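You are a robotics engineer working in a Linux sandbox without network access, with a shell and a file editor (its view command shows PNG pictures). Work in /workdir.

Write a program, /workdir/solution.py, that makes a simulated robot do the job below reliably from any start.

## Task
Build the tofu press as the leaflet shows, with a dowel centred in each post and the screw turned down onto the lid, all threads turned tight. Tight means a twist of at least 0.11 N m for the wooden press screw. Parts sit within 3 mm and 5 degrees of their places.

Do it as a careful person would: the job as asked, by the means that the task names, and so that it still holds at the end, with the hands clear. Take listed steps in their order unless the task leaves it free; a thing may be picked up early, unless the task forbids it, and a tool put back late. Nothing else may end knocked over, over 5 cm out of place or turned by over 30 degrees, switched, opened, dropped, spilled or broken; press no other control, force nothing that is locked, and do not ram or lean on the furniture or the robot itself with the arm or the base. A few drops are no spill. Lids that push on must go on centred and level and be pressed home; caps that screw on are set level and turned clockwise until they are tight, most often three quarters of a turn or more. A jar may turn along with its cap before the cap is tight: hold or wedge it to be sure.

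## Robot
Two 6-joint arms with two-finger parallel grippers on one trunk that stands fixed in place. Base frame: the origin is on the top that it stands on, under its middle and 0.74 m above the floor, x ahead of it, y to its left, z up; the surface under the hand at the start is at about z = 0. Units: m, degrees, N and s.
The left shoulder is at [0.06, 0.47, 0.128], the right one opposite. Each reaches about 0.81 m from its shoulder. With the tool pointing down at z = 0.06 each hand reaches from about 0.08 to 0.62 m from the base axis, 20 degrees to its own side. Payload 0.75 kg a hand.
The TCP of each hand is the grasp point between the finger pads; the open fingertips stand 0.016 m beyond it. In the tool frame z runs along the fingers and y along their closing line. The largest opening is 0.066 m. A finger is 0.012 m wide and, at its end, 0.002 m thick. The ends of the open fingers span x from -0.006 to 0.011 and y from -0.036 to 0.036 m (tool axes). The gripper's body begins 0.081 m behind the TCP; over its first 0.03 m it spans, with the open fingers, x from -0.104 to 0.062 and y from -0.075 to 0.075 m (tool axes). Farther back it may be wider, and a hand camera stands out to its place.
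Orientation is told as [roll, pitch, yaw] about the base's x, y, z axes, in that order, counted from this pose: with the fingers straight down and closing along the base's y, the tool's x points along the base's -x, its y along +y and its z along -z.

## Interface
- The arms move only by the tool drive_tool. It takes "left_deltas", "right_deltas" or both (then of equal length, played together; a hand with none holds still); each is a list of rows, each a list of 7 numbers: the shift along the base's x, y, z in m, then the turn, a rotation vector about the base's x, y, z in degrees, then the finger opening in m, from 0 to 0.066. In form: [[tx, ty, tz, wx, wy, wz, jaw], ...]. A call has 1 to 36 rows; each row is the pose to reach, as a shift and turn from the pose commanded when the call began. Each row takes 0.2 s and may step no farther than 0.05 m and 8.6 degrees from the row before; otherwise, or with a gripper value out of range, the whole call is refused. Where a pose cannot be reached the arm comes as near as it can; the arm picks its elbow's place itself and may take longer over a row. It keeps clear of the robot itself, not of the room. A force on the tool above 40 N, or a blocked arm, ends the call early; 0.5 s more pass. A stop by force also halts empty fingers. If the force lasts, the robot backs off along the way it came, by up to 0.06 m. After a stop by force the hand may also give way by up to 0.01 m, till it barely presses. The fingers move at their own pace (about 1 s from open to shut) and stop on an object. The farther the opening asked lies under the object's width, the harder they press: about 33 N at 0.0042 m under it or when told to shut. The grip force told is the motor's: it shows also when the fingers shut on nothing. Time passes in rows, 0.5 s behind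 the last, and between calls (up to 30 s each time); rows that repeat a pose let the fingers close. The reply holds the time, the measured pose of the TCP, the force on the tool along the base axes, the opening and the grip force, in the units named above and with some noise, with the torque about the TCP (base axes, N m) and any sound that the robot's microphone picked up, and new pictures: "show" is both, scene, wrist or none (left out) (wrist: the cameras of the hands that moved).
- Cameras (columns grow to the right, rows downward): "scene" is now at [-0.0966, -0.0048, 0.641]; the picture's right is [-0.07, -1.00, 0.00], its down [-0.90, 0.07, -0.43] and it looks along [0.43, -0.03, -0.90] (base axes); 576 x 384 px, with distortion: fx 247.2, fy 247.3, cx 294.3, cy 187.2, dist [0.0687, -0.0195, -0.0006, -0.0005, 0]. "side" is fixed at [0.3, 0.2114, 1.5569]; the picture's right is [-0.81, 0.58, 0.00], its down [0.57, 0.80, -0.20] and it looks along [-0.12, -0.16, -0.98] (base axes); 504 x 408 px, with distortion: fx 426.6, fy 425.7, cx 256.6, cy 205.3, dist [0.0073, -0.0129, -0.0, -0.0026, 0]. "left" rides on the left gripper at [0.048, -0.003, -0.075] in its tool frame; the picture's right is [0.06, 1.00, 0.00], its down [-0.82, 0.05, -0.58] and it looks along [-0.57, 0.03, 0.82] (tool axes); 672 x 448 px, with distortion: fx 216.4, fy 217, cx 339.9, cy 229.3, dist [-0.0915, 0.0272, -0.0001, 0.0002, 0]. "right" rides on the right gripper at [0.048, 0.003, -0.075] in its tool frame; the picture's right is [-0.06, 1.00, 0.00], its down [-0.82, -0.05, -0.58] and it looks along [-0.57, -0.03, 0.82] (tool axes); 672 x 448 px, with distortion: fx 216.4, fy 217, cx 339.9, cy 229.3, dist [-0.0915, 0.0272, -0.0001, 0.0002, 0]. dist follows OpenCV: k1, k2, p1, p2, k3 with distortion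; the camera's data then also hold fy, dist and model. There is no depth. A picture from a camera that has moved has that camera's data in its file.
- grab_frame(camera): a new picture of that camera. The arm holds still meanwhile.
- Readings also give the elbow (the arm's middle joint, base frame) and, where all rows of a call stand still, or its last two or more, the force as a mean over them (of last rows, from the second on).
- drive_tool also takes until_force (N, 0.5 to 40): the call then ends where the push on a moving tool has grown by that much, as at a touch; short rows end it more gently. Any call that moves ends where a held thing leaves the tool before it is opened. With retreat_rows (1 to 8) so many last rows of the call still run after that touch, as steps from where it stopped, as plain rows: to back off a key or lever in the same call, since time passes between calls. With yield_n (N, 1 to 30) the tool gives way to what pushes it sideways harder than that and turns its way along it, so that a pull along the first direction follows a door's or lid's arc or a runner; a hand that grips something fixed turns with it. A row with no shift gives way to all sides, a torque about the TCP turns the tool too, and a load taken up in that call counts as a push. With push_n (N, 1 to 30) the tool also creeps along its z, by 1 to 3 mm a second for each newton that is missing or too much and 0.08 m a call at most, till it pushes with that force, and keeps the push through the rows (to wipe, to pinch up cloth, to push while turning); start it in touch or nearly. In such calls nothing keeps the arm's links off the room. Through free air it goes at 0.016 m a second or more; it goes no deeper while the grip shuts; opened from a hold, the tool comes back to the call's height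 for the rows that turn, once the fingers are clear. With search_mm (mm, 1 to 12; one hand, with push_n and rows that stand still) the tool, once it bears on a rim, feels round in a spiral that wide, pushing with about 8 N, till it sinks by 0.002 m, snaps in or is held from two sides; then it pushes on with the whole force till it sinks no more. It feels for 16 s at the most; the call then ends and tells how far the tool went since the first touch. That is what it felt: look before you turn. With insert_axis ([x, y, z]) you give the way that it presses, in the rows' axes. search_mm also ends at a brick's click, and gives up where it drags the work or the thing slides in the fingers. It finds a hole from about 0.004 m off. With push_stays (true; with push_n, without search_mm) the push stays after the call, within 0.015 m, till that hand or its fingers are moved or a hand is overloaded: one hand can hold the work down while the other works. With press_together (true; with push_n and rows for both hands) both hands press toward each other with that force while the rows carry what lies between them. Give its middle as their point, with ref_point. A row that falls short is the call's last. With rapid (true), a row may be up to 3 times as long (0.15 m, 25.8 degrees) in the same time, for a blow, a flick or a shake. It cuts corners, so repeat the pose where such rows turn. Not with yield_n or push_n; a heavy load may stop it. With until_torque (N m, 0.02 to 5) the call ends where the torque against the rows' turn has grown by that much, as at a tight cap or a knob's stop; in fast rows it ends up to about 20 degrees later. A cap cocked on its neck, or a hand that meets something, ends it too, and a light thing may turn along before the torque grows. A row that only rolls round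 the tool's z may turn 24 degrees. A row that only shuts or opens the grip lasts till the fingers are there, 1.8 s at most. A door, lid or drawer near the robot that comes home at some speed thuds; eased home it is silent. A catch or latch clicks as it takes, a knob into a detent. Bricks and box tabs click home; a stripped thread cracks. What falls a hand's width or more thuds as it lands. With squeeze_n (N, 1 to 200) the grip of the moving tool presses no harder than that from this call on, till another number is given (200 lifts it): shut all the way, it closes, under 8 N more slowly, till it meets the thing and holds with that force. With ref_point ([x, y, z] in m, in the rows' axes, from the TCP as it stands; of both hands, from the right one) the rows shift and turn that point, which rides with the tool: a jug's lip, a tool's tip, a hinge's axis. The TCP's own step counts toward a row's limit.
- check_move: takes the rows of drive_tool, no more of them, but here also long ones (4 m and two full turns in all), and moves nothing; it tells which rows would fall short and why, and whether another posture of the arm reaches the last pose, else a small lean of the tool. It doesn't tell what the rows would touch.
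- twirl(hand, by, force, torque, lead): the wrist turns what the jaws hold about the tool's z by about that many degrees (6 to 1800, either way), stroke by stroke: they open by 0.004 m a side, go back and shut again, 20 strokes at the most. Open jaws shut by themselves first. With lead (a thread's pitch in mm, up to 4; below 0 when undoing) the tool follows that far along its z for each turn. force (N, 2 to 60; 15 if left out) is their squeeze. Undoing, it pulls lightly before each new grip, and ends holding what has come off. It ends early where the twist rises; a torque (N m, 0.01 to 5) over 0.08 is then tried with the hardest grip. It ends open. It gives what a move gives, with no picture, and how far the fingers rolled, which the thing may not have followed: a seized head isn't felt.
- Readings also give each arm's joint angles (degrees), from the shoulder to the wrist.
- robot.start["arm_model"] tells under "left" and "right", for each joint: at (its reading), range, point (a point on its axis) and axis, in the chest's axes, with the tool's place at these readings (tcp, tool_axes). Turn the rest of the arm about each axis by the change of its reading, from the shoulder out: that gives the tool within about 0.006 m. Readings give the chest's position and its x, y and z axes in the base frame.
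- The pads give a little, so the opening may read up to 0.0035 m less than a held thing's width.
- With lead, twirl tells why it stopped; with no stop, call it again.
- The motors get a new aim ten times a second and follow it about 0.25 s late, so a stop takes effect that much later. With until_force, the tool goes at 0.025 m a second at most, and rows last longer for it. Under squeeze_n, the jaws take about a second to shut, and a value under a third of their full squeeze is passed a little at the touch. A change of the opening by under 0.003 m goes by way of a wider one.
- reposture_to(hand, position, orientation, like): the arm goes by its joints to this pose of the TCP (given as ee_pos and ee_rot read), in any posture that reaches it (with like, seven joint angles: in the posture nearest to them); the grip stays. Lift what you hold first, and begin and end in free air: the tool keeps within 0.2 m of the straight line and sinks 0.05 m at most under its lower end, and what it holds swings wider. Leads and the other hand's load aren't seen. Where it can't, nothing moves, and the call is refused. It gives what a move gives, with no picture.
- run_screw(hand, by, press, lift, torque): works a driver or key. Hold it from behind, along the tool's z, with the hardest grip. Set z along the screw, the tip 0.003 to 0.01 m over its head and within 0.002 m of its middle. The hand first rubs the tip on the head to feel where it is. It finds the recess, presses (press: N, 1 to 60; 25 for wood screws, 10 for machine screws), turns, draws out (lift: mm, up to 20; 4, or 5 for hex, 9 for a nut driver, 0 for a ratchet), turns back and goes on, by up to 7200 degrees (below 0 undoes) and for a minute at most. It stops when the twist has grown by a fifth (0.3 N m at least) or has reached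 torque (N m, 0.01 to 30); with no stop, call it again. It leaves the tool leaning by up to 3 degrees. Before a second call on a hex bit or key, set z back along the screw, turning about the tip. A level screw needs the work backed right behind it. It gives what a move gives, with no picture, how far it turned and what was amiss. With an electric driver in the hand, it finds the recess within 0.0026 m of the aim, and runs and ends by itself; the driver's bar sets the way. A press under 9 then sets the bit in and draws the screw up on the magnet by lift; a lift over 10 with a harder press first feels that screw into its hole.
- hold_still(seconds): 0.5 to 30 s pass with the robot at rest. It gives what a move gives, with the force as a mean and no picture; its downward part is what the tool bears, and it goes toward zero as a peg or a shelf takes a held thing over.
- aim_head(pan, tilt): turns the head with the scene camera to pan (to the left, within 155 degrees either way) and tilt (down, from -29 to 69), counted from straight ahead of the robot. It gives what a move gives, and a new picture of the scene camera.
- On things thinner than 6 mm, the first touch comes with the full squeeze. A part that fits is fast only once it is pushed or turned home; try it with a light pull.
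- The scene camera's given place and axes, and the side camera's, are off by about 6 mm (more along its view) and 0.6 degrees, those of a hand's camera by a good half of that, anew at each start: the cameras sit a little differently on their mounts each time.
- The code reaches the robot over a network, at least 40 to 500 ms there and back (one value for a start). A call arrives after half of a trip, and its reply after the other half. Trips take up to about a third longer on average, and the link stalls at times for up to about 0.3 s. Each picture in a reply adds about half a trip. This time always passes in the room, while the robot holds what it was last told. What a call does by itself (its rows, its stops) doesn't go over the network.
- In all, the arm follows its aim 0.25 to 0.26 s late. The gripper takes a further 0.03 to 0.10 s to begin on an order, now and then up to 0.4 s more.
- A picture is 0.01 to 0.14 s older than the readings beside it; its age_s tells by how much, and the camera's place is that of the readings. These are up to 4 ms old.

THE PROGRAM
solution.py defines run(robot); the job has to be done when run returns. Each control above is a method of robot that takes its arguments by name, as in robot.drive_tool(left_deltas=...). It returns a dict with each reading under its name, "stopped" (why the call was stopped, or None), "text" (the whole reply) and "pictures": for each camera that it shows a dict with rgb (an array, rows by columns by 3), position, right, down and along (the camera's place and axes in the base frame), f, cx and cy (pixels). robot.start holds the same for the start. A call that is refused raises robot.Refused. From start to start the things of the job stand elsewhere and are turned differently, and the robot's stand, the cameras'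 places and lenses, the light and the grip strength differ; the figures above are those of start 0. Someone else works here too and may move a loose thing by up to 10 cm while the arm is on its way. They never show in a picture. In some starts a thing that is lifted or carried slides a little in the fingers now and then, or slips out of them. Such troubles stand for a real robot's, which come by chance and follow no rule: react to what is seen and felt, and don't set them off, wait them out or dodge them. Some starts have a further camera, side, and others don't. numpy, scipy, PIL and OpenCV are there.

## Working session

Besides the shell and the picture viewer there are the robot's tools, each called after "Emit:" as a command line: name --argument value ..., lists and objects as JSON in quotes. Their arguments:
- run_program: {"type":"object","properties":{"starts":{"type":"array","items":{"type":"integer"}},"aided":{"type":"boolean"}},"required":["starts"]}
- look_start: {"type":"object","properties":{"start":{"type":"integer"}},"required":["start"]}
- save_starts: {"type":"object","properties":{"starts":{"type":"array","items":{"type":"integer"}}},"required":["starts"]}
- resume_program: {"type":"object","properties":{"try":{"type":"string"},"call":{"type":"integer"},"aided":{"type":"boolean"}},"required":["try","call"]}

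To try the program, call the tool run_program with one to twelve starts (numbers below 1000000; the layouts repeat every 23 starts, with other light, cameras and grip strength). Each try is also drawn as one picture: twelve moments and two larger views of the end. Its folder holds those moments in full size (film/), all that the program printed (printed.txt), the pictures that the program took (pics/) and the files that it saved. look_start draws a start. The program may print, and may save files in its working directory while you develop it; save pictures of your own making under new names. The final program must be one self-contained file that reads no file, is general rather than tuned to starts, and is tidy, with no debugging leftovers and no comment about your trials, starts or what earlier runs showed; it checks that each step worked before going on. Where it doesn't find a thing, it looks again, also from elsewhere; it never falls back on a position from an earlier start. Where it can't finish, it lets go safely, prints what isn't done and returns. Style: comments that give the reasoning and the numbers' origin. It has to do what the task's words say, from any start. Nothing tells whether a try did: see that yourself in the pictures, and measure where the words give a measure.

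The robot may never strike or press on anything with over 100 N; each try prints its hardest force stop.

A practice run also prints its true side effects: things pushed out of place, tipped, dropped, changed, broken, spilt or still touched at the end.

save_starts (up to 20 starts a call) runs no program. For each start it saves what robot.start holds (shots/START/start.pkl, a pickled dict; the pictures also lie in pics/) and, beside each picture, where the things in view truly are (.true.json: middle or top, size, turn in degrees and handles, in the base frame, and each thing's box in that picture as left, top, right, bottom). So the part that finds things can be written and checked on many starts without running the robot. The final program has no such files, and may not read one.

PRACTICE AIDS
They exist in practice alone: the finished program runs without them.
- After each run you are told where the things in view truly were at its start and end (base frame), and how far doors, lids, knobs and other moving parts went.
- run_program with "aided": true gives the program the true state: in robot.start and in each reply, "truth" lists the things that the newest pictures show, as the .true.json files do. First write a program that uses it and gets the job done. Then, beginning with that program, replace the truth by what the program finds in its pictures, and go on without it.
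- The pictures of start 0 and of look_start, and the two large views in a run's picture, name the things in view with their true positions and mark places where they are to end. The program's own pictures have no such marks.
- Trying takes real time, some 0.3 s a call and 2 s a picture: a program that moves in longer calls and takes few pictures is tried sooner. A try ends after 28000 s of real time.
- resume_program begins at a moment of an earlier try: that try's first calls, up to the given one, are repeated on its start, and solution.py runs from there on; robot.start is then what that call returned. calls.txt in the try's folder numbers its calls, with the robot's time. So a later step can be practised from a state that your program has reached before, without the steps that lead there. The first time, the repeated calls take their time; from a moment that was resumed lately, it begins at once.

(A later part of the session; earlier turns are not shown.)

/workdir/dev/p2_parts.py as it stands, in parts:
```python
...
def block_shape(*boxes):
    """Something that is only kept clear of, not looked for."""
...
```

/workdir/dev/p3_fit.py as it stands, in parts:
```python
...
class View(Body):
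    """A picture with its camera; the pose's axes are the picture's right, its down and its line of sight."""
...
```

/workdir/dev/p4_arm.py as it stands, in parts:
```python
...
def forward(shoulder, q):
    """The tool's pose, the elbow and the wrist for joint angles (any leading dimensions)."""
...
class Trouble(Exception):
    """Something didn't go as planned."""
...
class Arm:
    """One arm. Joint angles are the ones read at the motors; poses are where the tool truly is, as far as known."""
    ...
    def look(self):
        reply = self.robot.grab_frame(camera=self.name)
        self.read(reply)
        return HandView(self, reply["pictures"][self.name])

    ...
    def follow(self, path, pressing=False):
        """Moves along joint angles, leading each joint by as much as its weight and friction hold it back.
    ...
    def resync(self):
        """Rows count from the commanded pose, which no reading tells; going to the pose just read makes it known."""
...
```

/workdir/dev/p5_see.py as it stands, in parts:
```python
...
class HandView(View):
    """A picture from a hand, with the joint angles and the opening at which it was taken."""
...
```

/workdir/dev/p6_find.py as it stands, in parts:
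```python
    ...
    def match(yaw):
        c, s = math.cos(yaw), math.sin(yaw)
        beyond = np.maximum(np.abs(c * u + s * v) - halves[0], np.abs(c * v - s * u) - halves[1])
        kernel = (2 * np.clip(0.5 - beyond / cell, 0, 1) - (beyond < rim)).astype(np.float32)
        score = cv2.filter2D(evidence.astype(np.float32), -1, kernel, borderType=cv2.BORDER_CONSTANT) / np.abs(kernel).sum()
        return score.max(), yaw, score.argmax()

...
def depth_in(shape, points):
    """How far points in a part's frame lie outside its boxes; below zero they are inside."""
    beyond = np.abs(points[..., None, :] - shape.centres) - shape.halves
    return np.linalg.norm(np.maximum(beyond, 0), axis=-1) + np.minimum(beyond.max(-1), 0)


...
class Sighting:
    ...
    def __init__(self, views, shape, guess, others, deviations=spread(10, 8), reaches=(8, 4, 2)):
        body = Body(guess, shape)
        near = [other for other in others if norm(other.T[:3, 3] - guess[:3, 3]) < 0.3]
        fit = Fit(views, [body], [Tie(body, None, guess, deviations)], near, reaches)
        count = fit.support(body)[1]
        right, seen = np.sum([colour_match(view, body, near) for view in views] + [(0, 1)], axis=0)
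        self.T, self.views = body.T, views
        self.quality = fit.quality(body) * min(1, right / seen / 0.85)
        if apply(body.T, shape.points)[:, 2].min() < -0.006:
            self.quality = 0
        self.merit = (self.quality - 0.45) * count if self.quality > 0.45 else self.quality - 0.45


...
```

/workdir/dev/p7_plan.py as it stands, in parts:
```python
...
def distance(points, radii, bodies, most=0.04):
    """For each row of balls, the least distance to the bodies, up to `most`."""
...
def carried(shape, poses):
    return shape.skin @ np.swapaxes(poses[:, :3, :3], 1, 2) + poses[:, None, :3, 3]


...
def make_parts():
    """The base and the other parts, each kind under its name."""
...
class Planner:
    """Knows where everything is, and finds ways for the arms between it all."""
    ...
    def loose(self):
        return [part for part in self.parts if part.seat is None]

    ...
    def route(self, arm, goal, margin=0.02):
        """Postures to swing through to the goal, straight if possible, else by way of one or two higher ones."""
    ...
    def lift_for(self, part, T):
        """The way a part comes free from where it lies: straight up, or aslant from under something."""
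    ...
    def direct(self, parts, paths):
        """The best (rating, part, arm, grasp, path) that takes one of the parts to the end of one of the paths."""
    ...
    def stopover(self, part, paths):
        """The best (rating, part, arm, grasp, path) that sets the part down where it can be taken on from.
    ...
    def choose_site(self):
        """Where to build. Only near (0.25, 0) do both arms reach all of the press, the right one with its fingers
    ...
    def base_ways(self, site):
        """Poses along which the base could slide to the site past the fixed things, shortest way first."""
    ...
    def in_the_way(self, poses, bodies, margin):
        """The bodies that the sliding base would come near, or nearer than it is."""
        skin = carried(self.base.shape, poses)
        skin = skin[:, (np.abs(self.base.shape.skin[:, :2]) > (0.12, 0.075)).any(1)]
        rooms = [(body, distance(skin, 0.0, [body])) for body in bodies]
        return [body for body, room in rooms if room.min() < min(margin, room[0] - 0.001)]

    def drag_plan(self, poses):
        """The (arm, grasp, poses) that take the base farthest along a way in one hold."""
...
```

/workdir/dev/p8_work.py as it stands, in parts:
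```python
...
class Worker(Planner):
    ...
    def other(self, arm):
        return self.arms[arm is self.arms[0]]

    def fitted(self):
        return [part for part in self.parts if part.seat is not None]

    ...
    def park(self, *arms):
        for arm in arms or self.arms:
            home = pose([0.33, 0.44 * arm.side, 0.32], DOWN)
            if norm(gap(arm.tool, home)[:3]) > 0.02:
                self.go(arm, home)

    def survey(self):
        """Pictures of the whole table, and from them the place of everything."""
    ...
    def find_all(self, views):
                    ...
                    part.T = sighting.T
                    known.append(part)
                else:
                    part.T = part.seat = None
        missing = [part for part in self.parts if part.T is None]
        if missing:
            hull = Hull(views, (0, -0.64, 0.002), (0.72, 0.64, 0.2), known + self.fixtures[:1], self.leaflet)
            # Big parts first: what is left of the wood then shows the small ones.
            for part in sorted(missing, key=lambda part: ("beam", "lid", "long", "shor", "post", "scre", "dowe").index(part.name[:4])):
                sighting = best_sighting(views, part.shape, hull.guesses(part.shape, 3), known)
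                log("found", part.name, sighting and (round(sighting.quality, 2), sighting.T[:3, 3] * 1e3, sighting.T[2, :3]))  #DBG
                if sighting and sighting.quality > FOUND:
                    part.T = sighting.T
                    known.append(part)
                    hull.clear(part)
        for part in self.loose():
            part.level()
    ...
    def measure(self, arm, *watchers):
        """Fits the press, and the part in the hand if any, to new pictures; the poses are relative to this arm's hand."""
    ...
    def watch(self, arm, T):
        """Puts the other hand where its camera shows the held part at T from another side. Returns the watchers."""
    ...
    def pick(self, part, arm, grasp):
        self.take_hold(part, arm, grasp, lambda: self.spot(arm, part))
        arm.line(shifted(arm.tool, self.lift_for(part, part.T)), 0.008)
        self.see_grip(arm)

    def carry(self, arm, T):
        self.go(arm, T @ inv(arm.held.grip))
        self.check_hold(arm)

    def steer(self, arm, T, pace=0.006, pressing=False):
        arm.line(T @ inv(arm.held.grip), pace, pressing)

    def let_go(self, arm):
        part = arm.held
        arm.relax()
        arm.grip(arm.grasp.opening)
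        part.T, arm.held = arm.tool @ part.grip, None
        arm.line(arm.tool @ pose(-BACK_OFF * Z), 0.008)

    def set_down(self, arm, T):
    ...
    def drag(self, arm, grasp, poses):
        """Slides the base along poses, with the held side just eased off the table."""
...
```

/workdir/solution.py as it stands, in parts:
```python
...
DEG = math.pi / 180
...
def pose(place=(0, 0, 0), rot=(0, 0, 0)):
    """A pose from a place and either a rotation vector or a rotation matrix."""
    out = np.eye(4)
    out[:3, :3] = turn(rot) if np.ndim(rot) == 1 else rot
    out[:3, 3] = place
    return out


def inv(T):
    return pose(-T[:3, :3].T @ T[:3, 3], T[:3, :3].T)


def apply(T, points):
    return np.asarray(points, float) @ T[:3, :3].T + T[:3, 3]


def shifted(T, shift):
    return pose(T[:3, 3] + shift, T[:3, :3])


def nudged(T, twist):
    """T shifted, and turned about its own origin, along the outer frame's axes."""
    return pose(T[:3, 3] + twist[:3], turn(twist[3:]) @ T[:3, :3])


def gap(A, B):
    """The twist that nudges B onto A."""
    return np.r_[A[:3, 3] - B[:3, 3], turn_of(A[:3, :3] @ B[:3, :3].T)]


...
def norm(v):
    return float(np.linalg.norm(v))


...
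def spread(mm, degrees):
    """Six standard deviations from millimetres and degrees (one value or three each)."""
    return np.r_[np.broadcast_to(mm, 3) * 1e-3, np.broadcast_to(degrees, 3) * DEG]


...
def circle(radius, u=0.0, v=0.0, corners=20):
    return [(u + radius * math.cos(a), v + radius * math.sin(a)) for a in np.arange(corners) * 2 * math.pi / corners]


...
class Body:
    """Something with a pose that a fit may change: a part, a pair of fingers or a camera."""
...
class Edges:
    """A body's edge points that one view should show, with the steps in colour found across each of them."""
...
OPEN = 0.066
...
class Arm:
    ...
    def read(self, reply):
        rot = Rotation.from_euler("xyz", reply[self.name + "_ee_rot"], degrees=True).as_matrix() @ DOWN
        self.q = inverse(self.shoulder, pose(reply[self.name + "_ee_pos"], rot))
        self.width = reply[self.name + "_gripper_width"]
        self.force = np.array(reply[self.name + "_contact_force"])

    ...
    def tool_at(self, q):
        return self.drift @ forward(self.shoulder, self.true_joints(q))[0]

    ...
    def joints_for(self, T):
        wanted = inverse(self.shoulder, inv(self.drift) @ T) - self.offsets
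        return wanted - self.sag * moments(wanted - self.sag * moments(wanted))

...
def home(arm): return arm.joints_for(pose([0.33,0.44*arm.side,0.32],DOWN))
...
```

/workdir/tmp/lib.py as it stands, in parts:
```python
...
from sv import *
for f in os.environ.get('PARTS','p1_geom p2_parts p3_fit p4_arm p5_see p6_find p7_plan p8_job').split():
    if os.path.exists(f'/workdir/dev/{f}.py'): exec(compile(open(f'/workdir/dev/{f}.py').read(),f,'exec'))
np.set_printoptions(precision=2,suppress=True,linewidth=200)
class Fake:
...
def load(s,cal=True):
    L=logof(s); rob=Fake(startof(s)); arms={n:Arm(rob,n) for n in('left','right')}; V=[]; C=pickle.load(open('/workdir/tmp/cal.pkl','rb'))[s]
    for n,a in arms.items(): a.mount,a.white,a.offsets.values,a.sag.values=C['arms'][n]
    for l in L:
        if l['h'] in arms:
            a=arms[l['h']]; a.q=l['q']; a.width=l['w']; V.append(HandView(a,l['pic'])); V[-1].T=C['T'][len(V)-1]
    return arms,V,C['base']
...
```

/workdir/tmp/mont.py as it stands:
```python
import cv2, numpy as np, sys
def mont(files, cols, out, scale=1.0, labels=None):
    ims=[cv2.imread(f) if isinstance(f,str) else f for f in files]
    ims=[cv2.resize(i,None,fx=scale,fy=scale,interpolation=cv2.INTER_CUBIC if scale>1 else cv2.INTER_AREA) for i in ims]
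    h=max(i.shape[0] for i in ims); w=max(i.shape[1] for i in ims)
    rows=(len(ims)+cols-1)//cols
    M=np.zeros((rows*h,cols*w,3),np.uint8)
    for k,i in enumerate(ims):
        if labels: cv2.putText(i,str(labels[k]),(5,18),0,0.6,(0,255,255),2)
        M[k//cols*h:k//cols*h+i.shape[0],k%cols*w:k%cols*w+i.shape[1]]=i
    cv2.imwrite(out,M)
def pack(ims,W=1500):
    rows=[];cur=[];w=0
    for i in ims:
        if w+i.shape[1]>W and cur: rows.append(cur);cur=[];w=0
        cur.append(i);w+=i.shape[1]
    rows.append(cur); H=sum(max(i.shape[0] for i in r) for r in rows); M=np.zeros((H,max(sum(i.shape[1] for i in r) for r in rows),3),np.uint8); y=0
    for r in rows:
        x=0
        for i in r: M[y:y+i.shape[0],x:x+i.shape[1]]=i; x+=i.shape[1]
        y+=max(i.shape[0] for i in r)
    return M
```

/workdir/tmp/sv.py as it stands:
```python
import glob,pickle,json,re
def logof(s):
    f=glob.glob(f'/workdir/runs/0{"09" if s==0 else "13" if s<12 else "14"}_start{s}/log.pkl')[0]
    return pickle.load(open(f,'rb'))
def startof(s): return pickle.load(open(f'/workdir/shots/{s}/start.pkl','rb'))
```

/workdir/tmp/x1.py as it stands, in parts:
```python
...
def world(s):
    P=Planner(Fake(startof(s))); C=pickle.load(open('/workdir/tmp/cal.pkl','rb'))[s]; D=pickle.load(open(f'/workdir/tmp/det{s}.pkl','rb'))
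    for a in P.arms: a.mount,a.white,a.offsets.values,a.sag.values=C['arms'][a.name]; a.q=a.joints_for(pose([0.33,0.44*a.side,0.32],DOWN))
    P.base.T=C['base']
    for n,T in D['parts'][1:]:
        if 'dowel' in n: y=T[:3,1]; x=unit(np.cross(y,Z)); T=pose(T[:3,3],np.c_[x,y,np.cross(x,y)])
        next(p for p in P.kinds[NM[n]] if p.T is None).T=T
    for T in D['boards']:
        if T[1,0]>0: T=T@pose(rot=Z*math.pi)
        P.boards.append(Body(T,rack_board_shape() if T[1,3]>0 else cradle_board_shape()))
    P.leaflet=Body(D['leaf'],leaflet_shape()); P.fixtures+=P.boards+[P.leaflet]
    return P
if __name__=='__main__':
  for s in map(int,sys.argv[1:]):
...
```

```bash
cd /workdir; cat > dev/p9_job.py <<'EOF'


# ---------------------------------------------------------------- building the press

class Step:
    """One kind of part in the leaflet's order.

    `places` are its poses in the base's frame and `anchors` its points that meet the parts before it, in mm.
    It touches those parts `mouth` mm before it is home, and is brought in from `lead_in` mm.
    """

    def __init__(self, name, places, anchors, mouth, lead_in):
        self.name, self.anchors, self.mouth, self.lead_in = name, np.array(anchors) * 1e-3, mouth * 1e-3, lead_in * 1e-3
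        self.places = [pose(np.array(place[:3]) * 1e-3, place[3] * DEG * Z) for place in places]


STEPS = [Step("long side", [(0, -45.05, 45, 0), (0, 45.05, 45, 0)], [(-70, 0, -32), (70, 0, -32)], 5, 30),
         Step("short side", [(-60, 0, 47.5, 90), (60, 0, 47.5, 90)], [(-45, 0, 20), (45, 0, 20)], 27.3, 60),
         Step("lid", [(0, 0, 57.5, 0)], [(-60, 0, 10), (60, 0, 10), (0, -45, 10), (0, 45, 10)], 55, 80),
         Step("post", [(-111.8, 0, 68.2, 0), (111.8, 0, 68.2, 0)], [(0, -20, -55), (0, 20, -55)], 31.2, 45),
         Step("beam", [(0, 0, 115.2, 0)], [(-112, 0, 30), (112, 0, 30)], 50, 72),
         Step("dowel", [(-112, 0, 128, 0), (112, 0, 128, 0)], [(0, -10, 0), (0, 10, 0)], 47, 62),
         Step("screw", [(0, 0, 134, 0)], [(0, 0, -10)], 35.2, 55)]
# A dowel is first pushed in this far short of its middle, where the fingers still clear the tenon.
DOWEL_SHORT = 0.015


class Builder(Worker):
    """Fits the parts, one after the other."""

    def goal(self, step, place):
        """A place as a pose in the room, shifted and turned to suit the parts that it meets as they really sit."""
        T, mates = self.base.T @ place, [self.base] + [part for part in self.fitted() if part.name != step.name]
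        points, moves = apply(T, step.anchors), []
        for point in points:
            mate = min(mates, key=lambda body: depth_in(body.shape, apply(inv(body.T), point)).min())
            moves.append(apply(mate.T @ inv(self.base.T @ mate.place), point) - point)
        spokes = points - points.mean(0)
        twist = np.cross(spokes, moves)[:, 2].sum() / ((spokes[:, :2] ** 2).sum() + 1e-5)
        return nudged(T, np.r_[np.mean(moves, 0), 0, 0, twist])

    def way_in(self, step, place):
        """The direction in the room in which a part goes home."""
        if step.name == "post":
            return -np.sign(place[0, 3]) * self.base.T[:3, 0]
        return (self.base.T @ place)[:3, 1] if step.name == "dowel" else -self.base.T[:3, 2]

    def paths(self, step):
        """For each free place, either way round: the place and the poses on the way into it."""
        free = [place for place in step.places if all(norm(gap(part.place, place)[:3]) > 0.01 for part in self.fitted()
                                                      if part.name == step.name)]
        ways = []
        for place, turn_by in itertools.product(free, range(0, 360, 60 if step.name == "screw" else 180)):
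            place = place @ pose(rot=turn_by * DEG * Z)
            T, way = self.goal(step, place), self.way_in(step, place)
            end = {"dowel": DOWEL_SHORT, "screw": step.mouth}.get(step.name, 0)
            ways.append((place, [shifted(T, -way * step.lead_in + 0.004 * Z), shifted(T, -way * end)]))
        return ways

    def sway(self, arm, point, twists):
        """Moves a held point to and fro with the waist and the wrist; shoulder and elbow would stick and jump."""
        tools = arm.tool_at(arm.aim + np.vstack([np.zeros(6), 1e-5 * np.eye(6)]))
        frames = tools @ pose(apply(inv(arm.tool), point))
        slope = np.array([gap(T, frames[0]) for T in frames[1:]]).T / 1e-5
        weight = np.diag(1 / spread(0.1, (0.8, 0.8, 0.1)) ** 2)
        stiff = np.diag(1 / (np.array([5, 0.01, 0.01, 5, 5, 5]) * DEG) ** 2)
        steps = np.linalg.solve(slope.T @ weight @ slope + stiff, slope.T @ weight @ np.transpose(twists)).T
        arm.follow(arm.aim + steps, pressing=True)

    def insert(self, arm, step, place, eyes, across, short=0.0):
        """Brings the held part to its mouth by sight, feels for the opening if it doesn't go in, and presses it home."""
        part = arm.held

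        def target(back):
            return shifted(self.goal(step, place), -self.way_in(step, place) * back)

        def left():
            self.measure(arm, *eyes)
            log("  off", mm(gap(inv(self.goal(step, place)) @ part.T, np.eye(4))))  #DBG
            return gap(self.goal(step, place), part.T)[:3] @ self.way_in(step, place)

        left()
        for attempt in range(4):
            self.steer(arm, target(step.mouth + 0.006))
            left()
            self.steer(arm, target(step.mouth - 0.005), 0.003)
            if left() < step.mouth - 0.0025:
                break
            sizes = np.sin(np.arange(1, 25) * math.pi / 4) * np.linspace(1, 2.5 + attempt / 2, 24)
            axes = np.kron(np.eye(2), part.T[:3, :3])
            self.sway(arm, part.T[:3, 3], [axes @ across * size for size in sizes])
            if left() < step.mouth - 0.0025:
                break
        else:
            raise Trouble(f"the {part.name} doesn't find its way in")
        for attempt in range(3):
            self.steer(arm, target(short - 0.002 * (attempt + 1)), 0.004)
            if left() < short + 0.001:
                break

    def fit(self, step, place, arm):
        part = arm.held
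        eyes = self.watch(arm, shifted(self.goal(step, place), -self.way_in(step, place) * step.mouth))
        across = {"long side": spread((0, 1, 0), 0), "short side": spread((0, 1, 0), 0), "lid": spread((1, 0.7, 0), 0),
                  "post": spread((0, 0, 1), 0), "beam": spread((1, 0, 0), 0), "dowel": spread((1, 0, 0), 0)}[step.name]
        self.insert(arm, step, place, eyes, across, DOWEL_SHORT * (step.name == "dowel"))
        self.let_go(arm)
        part.place, part.seat = place, inv(self.base.T) @ part.T
        self.measure(arm, *eyes)
        log("SEAT", part.name, mm(gap(inv(place) @ part.seat, np.eye(4))))  #DBG

    def move_aside(self, part, paths):
        plan = self.stopover(part, paths)
        if plan is None:
            raise Trouble(f"the {part.name} can't be taken where it lies")
        _, part, arm, grasp, path = plan
        log("aside", part.name, arm.name, path[-1][:3, 3] * 1e3)  #DBG
        self.pick(part, arm, grasp)
        self.set_down(arm, path[-1])
        self.park()

    def bring_base(self):
        """One move towards having the base at the site, with nothing near it. Returns whether it is there."""
        site = self.choose_site()
        zone = Body(site, block_shape(((-190, 190), (-115, 115), (-20, 200))))
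        parts = [part for part in self.loose() if part.T is not None]
        crowding = [part for part in parts if distance(carried(part.shape, part.T[None]), 0.0, [zone])[0] < 0]
        off = gap(site, self.base.T)
        there = norm(off[:2]) < 0.008 and abs(math.sin(off[5])) < 0.06
        self.kept_free = [zone]
        if not there:
            ways = list(itertools.islice(self.base_ways(site), 8))
            if not ways:
                raise Trouble("the base has no way to where both arms reach it")
            poses = min(ways, key=lambda poses: len(self.in_the_way(poses, parts, 0.012)))
            crowding = self.in_the_way(poses, parts, 0.012) + crowding
            self.kept_free += [Body(T, self.base.shape) for T in poses[::3]]
        if crowding:
            actual, self.base.T = self.base.T, site
            paths = [path for _, path in self.paths(next(step for step in STEPS if step.name == crowding[0].name))]
            self.base.T = actual
            self.move_aside(crowding[0], paths)
        elif not there:
            plan = self.drag_plan(poses)
            if plan is None:
                raise Trouble("no hand can take the base")
            self.drag(*plan)
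            log("dragged", plan[0].name, mm(gap(self.base.T, plan[2][-1])))  #DBG
            self.park()
        return there and not crowding

    def advance(self, step):
        """One move towards having a part of this kind in its place."""
        parts = [part for part in self.kinds[step.name] if part.seat is None and part.T is not None]
        if not parts:
            raise Trouble(f"a {step.name} isn't found")
        ways = self.paths(step)
        plan = self.direct(parts, [path for _, path in ways])
        if plan is None:
            return self.move_aside(parts[0], [path for _, path in ways])
        rating, part, arm, grasp, path = plan
        place = next(place for place, each in ways if each is path)
        log("PLAN", part.name, arm.name, round(rating, 2), "cost", grasp.cost, place[:3, 3] * 1e3)  #DBG
        self.pick(part, arm, grasp)
        self.carry(arm, path[0])
        mark(self, "carried", step, place, arm)  #DBG
        self.fit(step, place, arm)
        self.park(self.other(arm), arm)

    def build(self):
        if not self.calibrated:
            for arm in self.arms:
                arm.resync()
            self.survey()
        mark(self, "surveyed")  #DBG
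        while not self.fitted() and not self.bring_base():
            pass
        for step in STEPS:
            while any(part.seat is None for part in self.kinds[step.name]):
                mark(self, step.name)  #DBG
                self.advance(step)


def run(robot):
    Builder(robot).build()
EOF
cat > dev/dbg.py <<'EOF'


import pickle, time, os, traceback
np.set_printoptions(precision=2, suppress=True, linewidth=220)
class Proxy:
    def __init__(s, robot, n=0): s.__dict__.update(r=robot, n=n, t=0, start=robot.start, Refused=robot.Refused, last=None)
    def __getattr__(s, name):
        def call(**kw):
            s.n += 1; o = getattr(s.r, name)(**kw); s.t = o.get('time_s', s.t); s.last = o
            if o.get('stopped') or o.get('sound') or o.get('sounds'): log('   !', name, o.get('stopped'), o.get('sound'), o.get('sounds'))
            return o
        return call
PX = None; SHOWN = [0]
def log(*a):
    s = f'{PX.n} {PX.t:.0f}s ' + ' '.join(str(x) for x in a)
    with open('log.txt', 'a') as f: f.write(s + '\n')
def mm(t): return '[' + ' '.join(f'{x:.1f}' for x in t[:3] * 1e3) + ' | ' + ' '.join(f'{x:.1f}' for x in t[3:] / DEG) + ']'
def show(tag, views, bodies):
    ims = []
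    for v in views:
        im = v.rgb[..., ::-1]; im = cv2.convertScaleAbs(im, alpha=230 / np.percentile(im, 99)); im = cv2.resize(im, None, fx=1.5, fy=1.5, interpolation=cv2.INTER_CUBIC)
        for b in bodies:
            e = Edges(v, b, bodies, 2)
            if not len(e.index): continue
            for p, k in zip(e.pixels, e.match(0.9)[1] / e.share): cv2.circle(im, tuple(int(x) for x in ((p + 0.5) * 1.5 - 0.5) * 16), 14, (0, 255, 0) if k > 0.4 else (255, 0, 255), -1, cv2.LINE_AA, 4)
        ims.append(im)
    os.makedirs('ov', exist_ok=True); cv2.imwrite(f'ov/{PX.n:04d}_{tag}.jpg', np.hstack(ims), [1, 85])
class Pk(pickle.Pickler):
    def persistent_id(s, o):
        if o is PX: return 'robot'
        if isinstance(o, type) and o.__name__ in globals() and globals()[o.__name__] is o and o.__module__ == Pk.__module__: return 'c:' + o.__name__
        if isinstance(o, Step): return 's:' + o.name
class Un(pickle.Unpickler):
    def persistent_load(s, k): return PX if k == 'robot' else globals()[k[2:]] if k[0] == 'c' else next(x for x in STEPS if x.name == k[2:])
def mark(job, tag, *args):
    os.makedirs('st', exist_ok=True); log('MARK', tag)
    with open(f'st/{PX.n}.pkl', 'wb') as f: Pk(f).dump((job, tag, args))
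def run(robot):
    global PX
    PX = Proxy(robot); t0 = time.process_time()
    try:
        if RESUME and robot.start['time_s'] > 1:
            PX.n = int(os.path.basename(RESUME)[:-4]); job, tag, args = Un(open(RESUME, 'rb')).load()
            fresh = make_parts()
            for p in job.parts: p.shape, p.grasps = fresh[1][p.name][0].shape, fresh[1][p.name][0].grasps
            if tag == 'carried': job.fit(*args); job.park(job.other(args[2]), args[2])
        else: job = Builder(PX)
        job.build()
    except Exception:
        log(traceback.format_exc()[-900:])
    log('END cpu', round(time.process_time() - t0))
    print(*open('log.txt').read().splitlines()[-2:], sep='\n')
EOF
cat > build.sh <<'EOF'
#!/bin/bash
# build.sh            debug build;  build.sh final   tidy build;  RESUME=runs/x/st/N.pkl build.sh
cd /workdir/dev
if [ "$1" = final ]; then cat p[1-9]_*.py | grep -v '#DBG' > ../solution.py
else (cat p[1-9]_*.py dbg.py; echo "RESUME = '${RESUME:+/workdir/$RESUME}'"; [ -n "$EXTRA" ] && cat $EXTRA) > ../solution.py; fi
python3 -m py_compile ../solution.py
EOF
python3 - <<'EOF'
def sub(f,a,b,n=1):
    s=open(f).read(); assert s.count(a)>=1,(f,a); open(f,'w').write(s.replace(a,b) if n==0 else s.replace(a,b,n))
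sub('dev/p6_find.py',"""        self.merit = (self.quality - 0.45) * count if self.quality > 0.45 else self.quality - 0.45
""","""        # A part upside down shows much the same edges, but is far less likely.
        count *= 1 + 0.3 * (body.T[2, 2] > 0.9)
        self.merit = (self.quality - 0.45) * count if self.quality > 0.45 else self.quality - 0.45
""")
sub('dev/p8_work.py','("beam", "lid", "long", "shor", "post", "scre", "dowe").index(part.name[:4])','-part.shape.size.max() - (part.name == "lid") / 15')
EOF
sed -i "s/p7_plan p8_job/p7_plan p8_work p9_job/" tmp/lib.py
./build.sh; cat > tmp/x2.py <<'EOF'
exec(open('/workdir/tmp/x1.py').read().split("if __name__")[0].replace('Planner(','Builder('))
def log(*a): pass
for s in map(int,sys.argv[1:]):
    t=time.time(); P=world(s); S=P.choose_site(); P.base.T=S; print(s,end=' ')
    zone = Body(S, block_shape(((-190, 190), (-115, 115), (-20, 200)))); P.kept_free=[zone]
    def aside(part,paths):
        pl=P.stopover(part,paths)
        if pl is None: print('NOSTOP',part.name,end=' '); return False
        print('via',part.name,pl[2].name[0],end=' '); part.T=pl[4][-1]; return True
    for part in P.loose():
        if distance(carried(part.shape, part.T[None]), 0.0, [zone])[0] < 0: aside(part,[p for _,p in P.paths(next(x for x in STEPS if x.name==part.name))])
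    print('|',end=' ')
    for step in STEPS:
        for it in range(6):
            parts=[p for p in P.kinds[step.name] if p.seat is None]
            if not parts: break
            ways=P.paths(step); pl=P.direct(parts,[p for _,p in ways])
            if pl is None:
                if not aside(parts[0],[p for _,p in ways]): break
                continue
            r,part,arm,g,path=pl; place=next(a for a,b in ways if b is path); home=arm.q
            try:
                q=arm.joints_for(part.T@g.T@pose(-BACK_OFF*Z)); arm.jaw=g.opening; n1=len(P.route(arm,q)); arm.q=arm.joints_for(shifted(part.T@g.T,P.lift_for(part,part.T))); arm.held=part; part.grip=inv(g.T); arm.jaw=0
                n2=len(P.route(arm,arm.joints_for(path[0]@g.T)))
            except Trouble as e: n1=n2='X'
            print(f'{step.name[:2]}:{arm.name[0]}{r:.1f}/{n1}{n2}',end=' '); arm.held=None; arm.q=home; arm.jaw=OPEN
            part.place=part.seat=place; part.T=S@place
    print(round(time.time()-t),flush=True)
EOF
python3 tmp/x2.py 0 2 3
```

```text
0 | lo:l4.9/12 lo:l4.8/12 sh:l4.8/12 sh:l4.6/13 li:l4.9/12 po:r4.8/13 po:r4.2/12 be:r4.8/12 via dowel r do:r3.2/12 via dowel r do:r3.2/13 sc:r4.8/12 19
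2 via lid l NOSTOP beam | lo:l4.9/11 lo:l4.7/12 sh:l4.8/12 sh:l4.6/12 li:l4.9/12 po:r4.8/12 po:r4.3/13 NOSTOP beam do:r3.9/12 via dowel r do:r4.0/11 sc:r4.8/11 26
3 | lo:l4.9/12 lo:l4.8/12 sh:l4.8/12 sh:l4.7/13 li:l4.9/12 po:r4.8/12 po:r4.3/12 be:r4.7/11 do:r3.0/11 do:r2.9/11 sc:r4.8/11 12
```

Emit:
run_program --starts '[3,1]'

```text
start 3: the program ran to its end; ended at 13 s after 6 calls; force stops 0; side effects: none; picture: runs/015_start3/film.png
truly, at the start (base frame, m): tofu press base middle [0.199, -0.027, 0.02], turned 5.0 degrees; long mould side middle [0.45, 0.437, 0.04], turned -90.0 degrees; short mould side middle [0.325, 0.448, 0.038], turned -90.0 degrees; press post middle [0.337, -0.421, 0.092], turned 104.0 degrees; beam dowel middle [0.354, -0.249, 0.024], turned -89.0 degrees; long mould side middle [0.39, 0.437, 0.04], turned -90.0 degrees; short mould side middle [0.265, 0.448, 0.038], turned -90.0 degrees; press post middle [0.349, -0.363, 0.092], turned 12.0 degrees; beam dowel middle [0.355, -0.319, 0.024], turned -89.0 degrees; mould lid middle [0.21, 0.218, 0.044], turned -44.0 degrees; press beam middle [0.271, -0.351, 0.033], turned -89.0 degrees; wooden press screw middle [0.162, -0.348, 0.039], turned 177.0 degrees; blue draining board middle [0.355, 0.383, 0.011], turned -90.0 degrees; blue draining board middle [0.371, -0.349, 0.018], turned -89.0 degrees; tofu press leaflet middle [0.629, 0.049, 0.133], turned -91.0 degrees
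truly, at the end (base frame, m): tofu press base middle [0.199, -0.027, 0.02], turned 5.0 degrees; long mould side middle [0.45, 0.437, 0.04], turned -90.0 degrees; short mould side middle [0.325, 0.448, 0.038], turned -90.0 degrees; press post middle [0.337, -0.421, 0.092], turned 104.0 degrees; beam dowel middle [0.354, -0.249, 0.024], turned -89.0 degrees; long mould side middle [0.39, 0.437, 0.04], turned -90.0 degrees; short mould side middle [0.265, 0.448, 0.038], turned -90.0 degrees; press post middle [0.349, -0.363, 0.092], turned 12.0 degrees; beam dowel middle [0.355, -0.319, 0.024], turned -89.0 degrees; mould lid middle [0.21, 0.218, 0.044], turned -44.0 degrees; press beam middle [0.271, -0.351, 0.033], turned -89.0 degrees; wooden press screw middle [0.162, -0.348, 0.039], turned 177.0 degrees; blue draining board middle [0.371, -0.349, 0.018], turned -89.0 degrees; tofu press leaflet middle [0.629, 0.049, 0.133], turned -91.0 degrees; blue draining board middle [0.355, 0.383, 0.011], turned -90.0 degrees

6 13s END cpu 1

start 1: the program ran to its end; ended at 13 s after 6 calls; force stops 0; side effects: none; picture: runs/015_start1/film.png
truly, at the start (base frame, m): tofu press base middle [0.359, 0.014, 0.02], turned 119.0 degrees; long mould side middle [0.475, 0.433, 0.04], turned -89.0 degrees; short mould side middle [0.35, 0.442, 0.038], turned -89.0 degrees; press post middle [0.293, -0.412, 0.092], turned -38.0 degrees; beam dowel middle [0.338, -0.24, 0.024], turned -97.0 degrees; long mould side middle [0.415, 0.432, 0.04], turned -89.0 degrees; short mould side middle [0.29, 0.441, 0.038], turned -89.0 degrees; press post middle [0.552, -0.248, 0.082], turned -127.0 degrees; beam dowel middle [0.329, -0.309, 0.024], turned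 -97.0 degrees; mould lid middle [0.166, 0.327, 0.038], turned 50.0 degrees; press beam middle [0.218, -0.379, 0.033], turned -92.0 degrees; wooden press screw middle [0.54, -0.411, 0.039], turned 32.0 degrees; blue draining board middle [0.381, 0.377, 0.011], turned -89.0 degrees; tofu press leaflet middle [0.625, 0.015, 0.133], turned -90.0 degrees; blue draining board middle [0.34, -0.342, 0.018], turned -97.0 degrees
truly, at the end (base frame, m): tofu press base middle [0.359, 0.014, 0.02], turned 119.0 degrees; long mould side middle [0.475, 0.433, 0.04], turned -89.0 degrees; short mould side middle [0.35, 0.442, 0.038], turned -89.0 degrees; press post middle [0.293, -0.412, 0.092], turned -38.0 degrees; beam dowel middle [0.338, -0.24, 0.024], turned -97.0 degrees; long mould side middle [0.415, 0.432, 0.04], turned -89.0 degrees; short mould side middle [0.29, 0.441, 0.038], turned -89.0 degrees; press post middle [0.552, -0.248, 0.082], turned -127.0 degrees; beam dowel middle [0.329, -0.309, 0.024], turned -97.0 degrees; mould lid middle [0.166, 0.327, 0.038], turned 50.0 degrees; press beam middle [0.218, -0.379, 0.033], turned -92.0 degrees; wooden press screw middle [0.54, -0.411, 0.039], turned 32.0 degrees; blue draining board middle [0.34, -0.342, 0.018], turned -97.0 degrees; tofu press leaflet middle [0.625, 0.015, 0.133], turned -90.0 degrees; blue draining board middle [0.381, 0.377, 0.011], turned -89.0 degrees

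6 13s END cpu 1
```

```bash
cd /workdir; cat runs/015_start3/log.txt; cat runs/015_start3/calls.txt | cut -c1-200; pkill -f w9.py; tail -8 tmp/o1.txt | cut -c1-200
```

```text
6 13s Traceback (most recent call last):
  File "solution.py", line 1989, in run
    job.build()
    ~~~~~~~~~^^
  File "solution.py", line 1930, in build
    self.survey()
    ~~~~~~~~~~~^^
  File "solution.py", line 1529, in survey
    views.append(arm.look())
                 ~~~~~~~~^^
  File "solution.py", line 679, in look
    self.read(reply)
    ~~~~~~~~~^^^^^^^
  File "solution.py", line 659, in read
    rot = Rotation.from_euler("xyz", reply[self.name + "_ee_rot"], degrees=True).as_matrix() @ DOWN
                                     ~~~~~^^^^^^^^^^^^^^^^^^^^^^^
KeyError: 'left_ee_rot'

6 13s END cpu 1
1 1.4 s reposture_to
2 2.3 s reposture_to
3 5.2 s drive_tool
4 8.4 s drive_tool
5 12.7 s drive_tool
6 12.9 s grab_frame
12 leaf [2. 1.] 0  14.0 beam 0.83 lid 0.89 long 0.78  0.72 short 0.82  0.75 post 0.78  0.77 screw 0.82 dowel 0.91  0.89   31.6
13 leaf [1. 3.] 1  13.7 beam 0.78 lid 0.86 long 0.79  0.77 short 0.78  0.63 post 0.85  0.74 screw 0.84 dowel 0.89  0.86   36.4
14  15.3 beam 0.81 lid 0.88 long 0.70  0.80 short 0.72  0.70 post 0.86  0.82 screw 0.88 dowel 0.88  0.87   38.3
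15 leaf [ 1. -1.] 0  13.0 beam 0.71 lid 0.89 long 0.79  0.79 short 0.65  0.81 post 0.85  0.77 screw 0.83 dowel 0.85  0.80   33.3
16 leaf [-0.  2.] 0  14.5 beam 0.78 lid 0.83 long 0.82  0.80 short 0.77  0.87 post 0.85  0.82 screw 0.85 dowel 0.91  0.88   38.0
17 leaf [1. 1.] 0  15.5 beam 0.88 BAD[e10 tilt 177/4 dy -0] lid 0.86 long 0.80  0.81 short 0.79  0.67 post 0.85  0.83 screw 0.86 dowel 0.91  0.89   44.3
18 leaf [-0.  2.] 0  15.5 beam 0.80 lid 0.91 long 0.77  0.77 short 0.78  0.80 post 0.85  0.83 screw 0.84 dowel 0.89  0.87   47.7
19 leaf [1. 0.] 0  16.7 beam 0.78 lid 0.84 long 0.76  0.68 short 0.70  0.66 post 0.78  0.81 screw 0.84 dowel 0.89  0.87   57.3
```

```bash
cd /workdir; cat > tmp/y1.py <<'EOF'
exec(open('/workdir/tmp/lib.py').read())
np.set_printoptions(precision=6)
s=3; L=logof(s); st=startof(s); a=Arm(Fake(st),'left'); print({k:v for k,v in L[0]['pic'].items() if k!='rgb'}); print(st['left_ee_pos'],st['left_ee_rot'],st['left_joint angles'] if 'left_joint angles' in st else st.keys())
np.set_printoptions(precision=2)
for l in L[:10]:
    m=inv(forward(a.shoulder,l['q'])[0])@View(l['pic']).T; print(gap(m,a.mount)/spread(1,1))
EOF
python3 tmp/y1.py; python3 tmp/w9.py 1 17
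```

```text
{'position': array([0.3   , 0.1593, 0.3807]), 'right': array([ 0.9982,  0.0584, -0.0151]), 'down': array([ 0.0497, -0.6542,  0.7548]), 'along': array([ 0.0342, -0.7541, -0.6559]), 'f': 216.4, 'cx': 339.9, 'cy': 229.3, 'fy': 217.0, 'dist': array([-0.0915,  0.0272, -0.0001,  0.0002,  0.    ]), 'model': 'radial', 'age_s': 0.014}
[0.3146, 0.1599, 0.2317] [0.6, 0.6, -0.2] [50.6, 8.8, 0.0, 78.1, 0.1, 93.9, 50.3]
[-0.36 -0.36 -0.33 -0.07  0.01  0.03]
[-0.35  0.2  -0.28 -0.06  0.11  0.02]
[-0.52 -0.18 -0.1  -0.06  0.06 -0.03]
[-0.02 -0.5   0.02 -0.02  0.02 -0.02]
[ 0.47  0.04 -0.07  0.03  0.07 -0.03]
[-0.03 -0.16  0.21 -0.    0.04  0.  ]
[ 0.36  0.2  -0.15  0.02  0.02 -0.03]
[-0.19  0.26 -0.11 -0.04  0.02 -0.07]
[-0.08  0.08 -0.18  0.01  0.05 -0.04]
[ 0.35 -0.03 -0.25 -0.01 -0.04 -0.03]
1 leaf [ 1. -1.] 0  18.0 beam 0.73 lid 0.88 long 0.81  0.81 short 0.85  0.79 post 0.82  0.83 screw 0.91 dowel 0.87  0.86   37.4
17 leaf [1. 1.] 0  13.6 beam 0.83 lid 0.86 long 0.80  0.81 short 0.79  0.67 post 0.85  0.83 screw 0.86 dowel 0.91  0.89   33.8
```

```bash
cd /workdir; cat > tmp/ed.py <<'EOF'
def sub(f,a,b,n=1):
    f='/workdir/dev/'+[x for x in __import__('os').listdir('/workdir/dev') if x.startswith(f) and x.endswith('.py')][0]
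    s=open(f).read(); assert s.count(a)>=1,(f,a); open(f,'w').write(s.replace(a,b) if n==0 else s.replace(a,b,n))
EOF
python3 - <<'EOF'
exec(open('tmp/ed.py').read())
sub('p4_',"""        reply = self.robot.grab_frame(camera=self.name)
        self.read(reply)
        return HandView(self, reply["pictures"][self.name])""","""        return HandView(self, self.robot.grab_frame(camera=self.name)["pictures"][self.name])""")
EOF
./build.sh
```

```text
(no output)
```

Emit:
run_program --starts '[3,1]'

```text
start 3: the program ran to its end; ended at 513 s after 271 calls; force stops 0; side effects: none; picture: runs/016_start3/film.png
truly, at the start (base frame, m): tofu press base middle [0.199, -0.027, 0.02], turned 5.0 degrees; long mould side middle [0.45, 0.437, 0.04], turned -90.0 degrees; short mould side middle [0.325, 0.448, 0.038], turned -90.0 degrees; press post middle [0.337, -0.421, 0.092], turned 104.0 degrees; beam dowel middle [0.354, -0.249, 0.024], turned -89.0 degrees; long mould side middle [0.39, 0.437, 0.04], turned -90.0 degrees; short mould side middle [0.265, 0.448, 0.038], turned -90.0 degrees; press post middle [0.349, -0.363, 0.092], turned 12.0 degrees; beam dowel middle [0.355, -0.319, 0.024], turned -89.0 degrees; mould lid middle [0.21, 0.218, 0.044], turned -44.0 degrees; press beam middle [0.271, -0.351, 0.033], turned -89.0 degrees; wooden press screw middle [0.162, -0.348, 0.039], turned 177.0 degrees; blue draining board middle [0.355, 0.383, 0.011], turned -90.0 degrees; blue draining board middle [0.371, -0.349, 0.018], turned -89.0 degrees; tofu press leaflet middle [0.629, 0.049, 0.133], turned -91.0 degrees
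truly, at the end (base frame, m): tofu press base middle [0.241, -0.003, 0.02], turned 2.0 degrees; long mould side middle [0.241, 0.014, 0.045], turned -178.0 degrees; short mould side middle [0.36, 0.45, 0.038], turned -93.0 degrees; press post middle [0.337, -0.421, 0.092], turned 104.0 degrees; beam dowel middle [0.354, -0.249, 0.024], turned -89.0 degrees; long mould side middle [0.424, 0.436, 0.04], turned -93.0 degrees; short mould side middle [0.3, 0.453, 0.038], turned -93.0 degrees; press post middle [0.349, -0.363, 0.092], turned 12.0 degrees; beam dowel middle [0.355, -0.319, 0.024], turned -89.0 degrees; mould lid middle [0.213, 0.221, 0.043], turned -45.0 degrees; press beam middle [0.271, -0.351, 0.033], turned -89.0 degrees; wooden press screw middle [0.162, -0.348, 0.039], turned 177.0 degrees; blue draining board middle [0.387, 0.383, 0.011], turned -93.0 degrees; blue draining board middle [0.371, -0.349, 0.018], turned -89.0 degrees

271 512s END cpu 84

start 1: the program ran to its end; ended at 417 s after 205 calls; force stops 0; side effects: none; picture: runs/016_start1/film.png
truly, at the start (base frame, m): tofu press base middle [0.359, 0.014, 0.02], turned 119.0 degrees; long mould side middle [0.475, 0.433, 0.04], turned -89.0 degrees; short mould side middle [0.35, 0.442, 0.038], turned -89.0 degrees; press post middle [0.293, -0.412, 0.092], turned -38.0 degrees; beam dowel middle [0.338, -0.24, 0.024], turned -97.0 degrees; long mould side middle [0.415, 0.432, 0.04], turned -89.0 degrees; short mould side middle [0.29, 0.441, 0.038], turned -89.0 degrees; press post middle [0.552, -0.248, 0.082], turned -127.0 degrees; beam dowel middle [0.329, -0.309, 0.024], turned -97.0 degrees; mould lid middle [0.166, 0.327, 0.038], turned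 50.0 degrees; press beam middle [0.218, -0.379, 0.033], turned -92.0 degrees; wooden press screw middle [0.54, -0.411, 0.039], turned 32.0 degrees; blue draining board middle [0.381, 0.377, 0.011], turned -89.0 degrees; tofu press leaflet middle [0.625, 0.015, 0.133], turned -90.0 degrees; blue draining board middle [0.34, -0.342, 0.018], turned -97.0 degrees
truly, at the end (base frame, m): tofu press base middle [0.259, -0.001, 0.02], turned -179.0 degrees; long mould side middle [0.259, 0.044, 0.065], turned 1.0 degrees; short mould side middle [0.199, -0.002, 0.068], turned -90.0 degrees; press post middle [0.293, -0.412, 0.092], turned -38.0 degrees; beam dowel middle [0.338, -0.24, 0.024], turned -97.0 degrees; long mould side middle [0.259, -0.046, 0.065], turned 1.0 degrees; short mould side middle [0.319, -0.001, 0.068], turned 90.0 degrees; press post middle [0.552, -0.248, 0.082], turned -127.0 degrees; beam dowel middle [0.329, -0.309, 0.024], turned -97.0 degrees; mould lid middle [0.166, 0.327, 0.038], turned 50.0 degrees; press beam middle [0.218, -0.379, 0.033], turned -92.0 degrees; wooden press screw middle [0.54, -0.411, 0.039], turned 32.0 degrees; blue draining board middle [0.385, 0.377, 0.011], turned -90.0 degrees; blue draining board middle [0.34, -0.342, 0.018], turned -97.0 degrees

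205 417s END cpu 52
```

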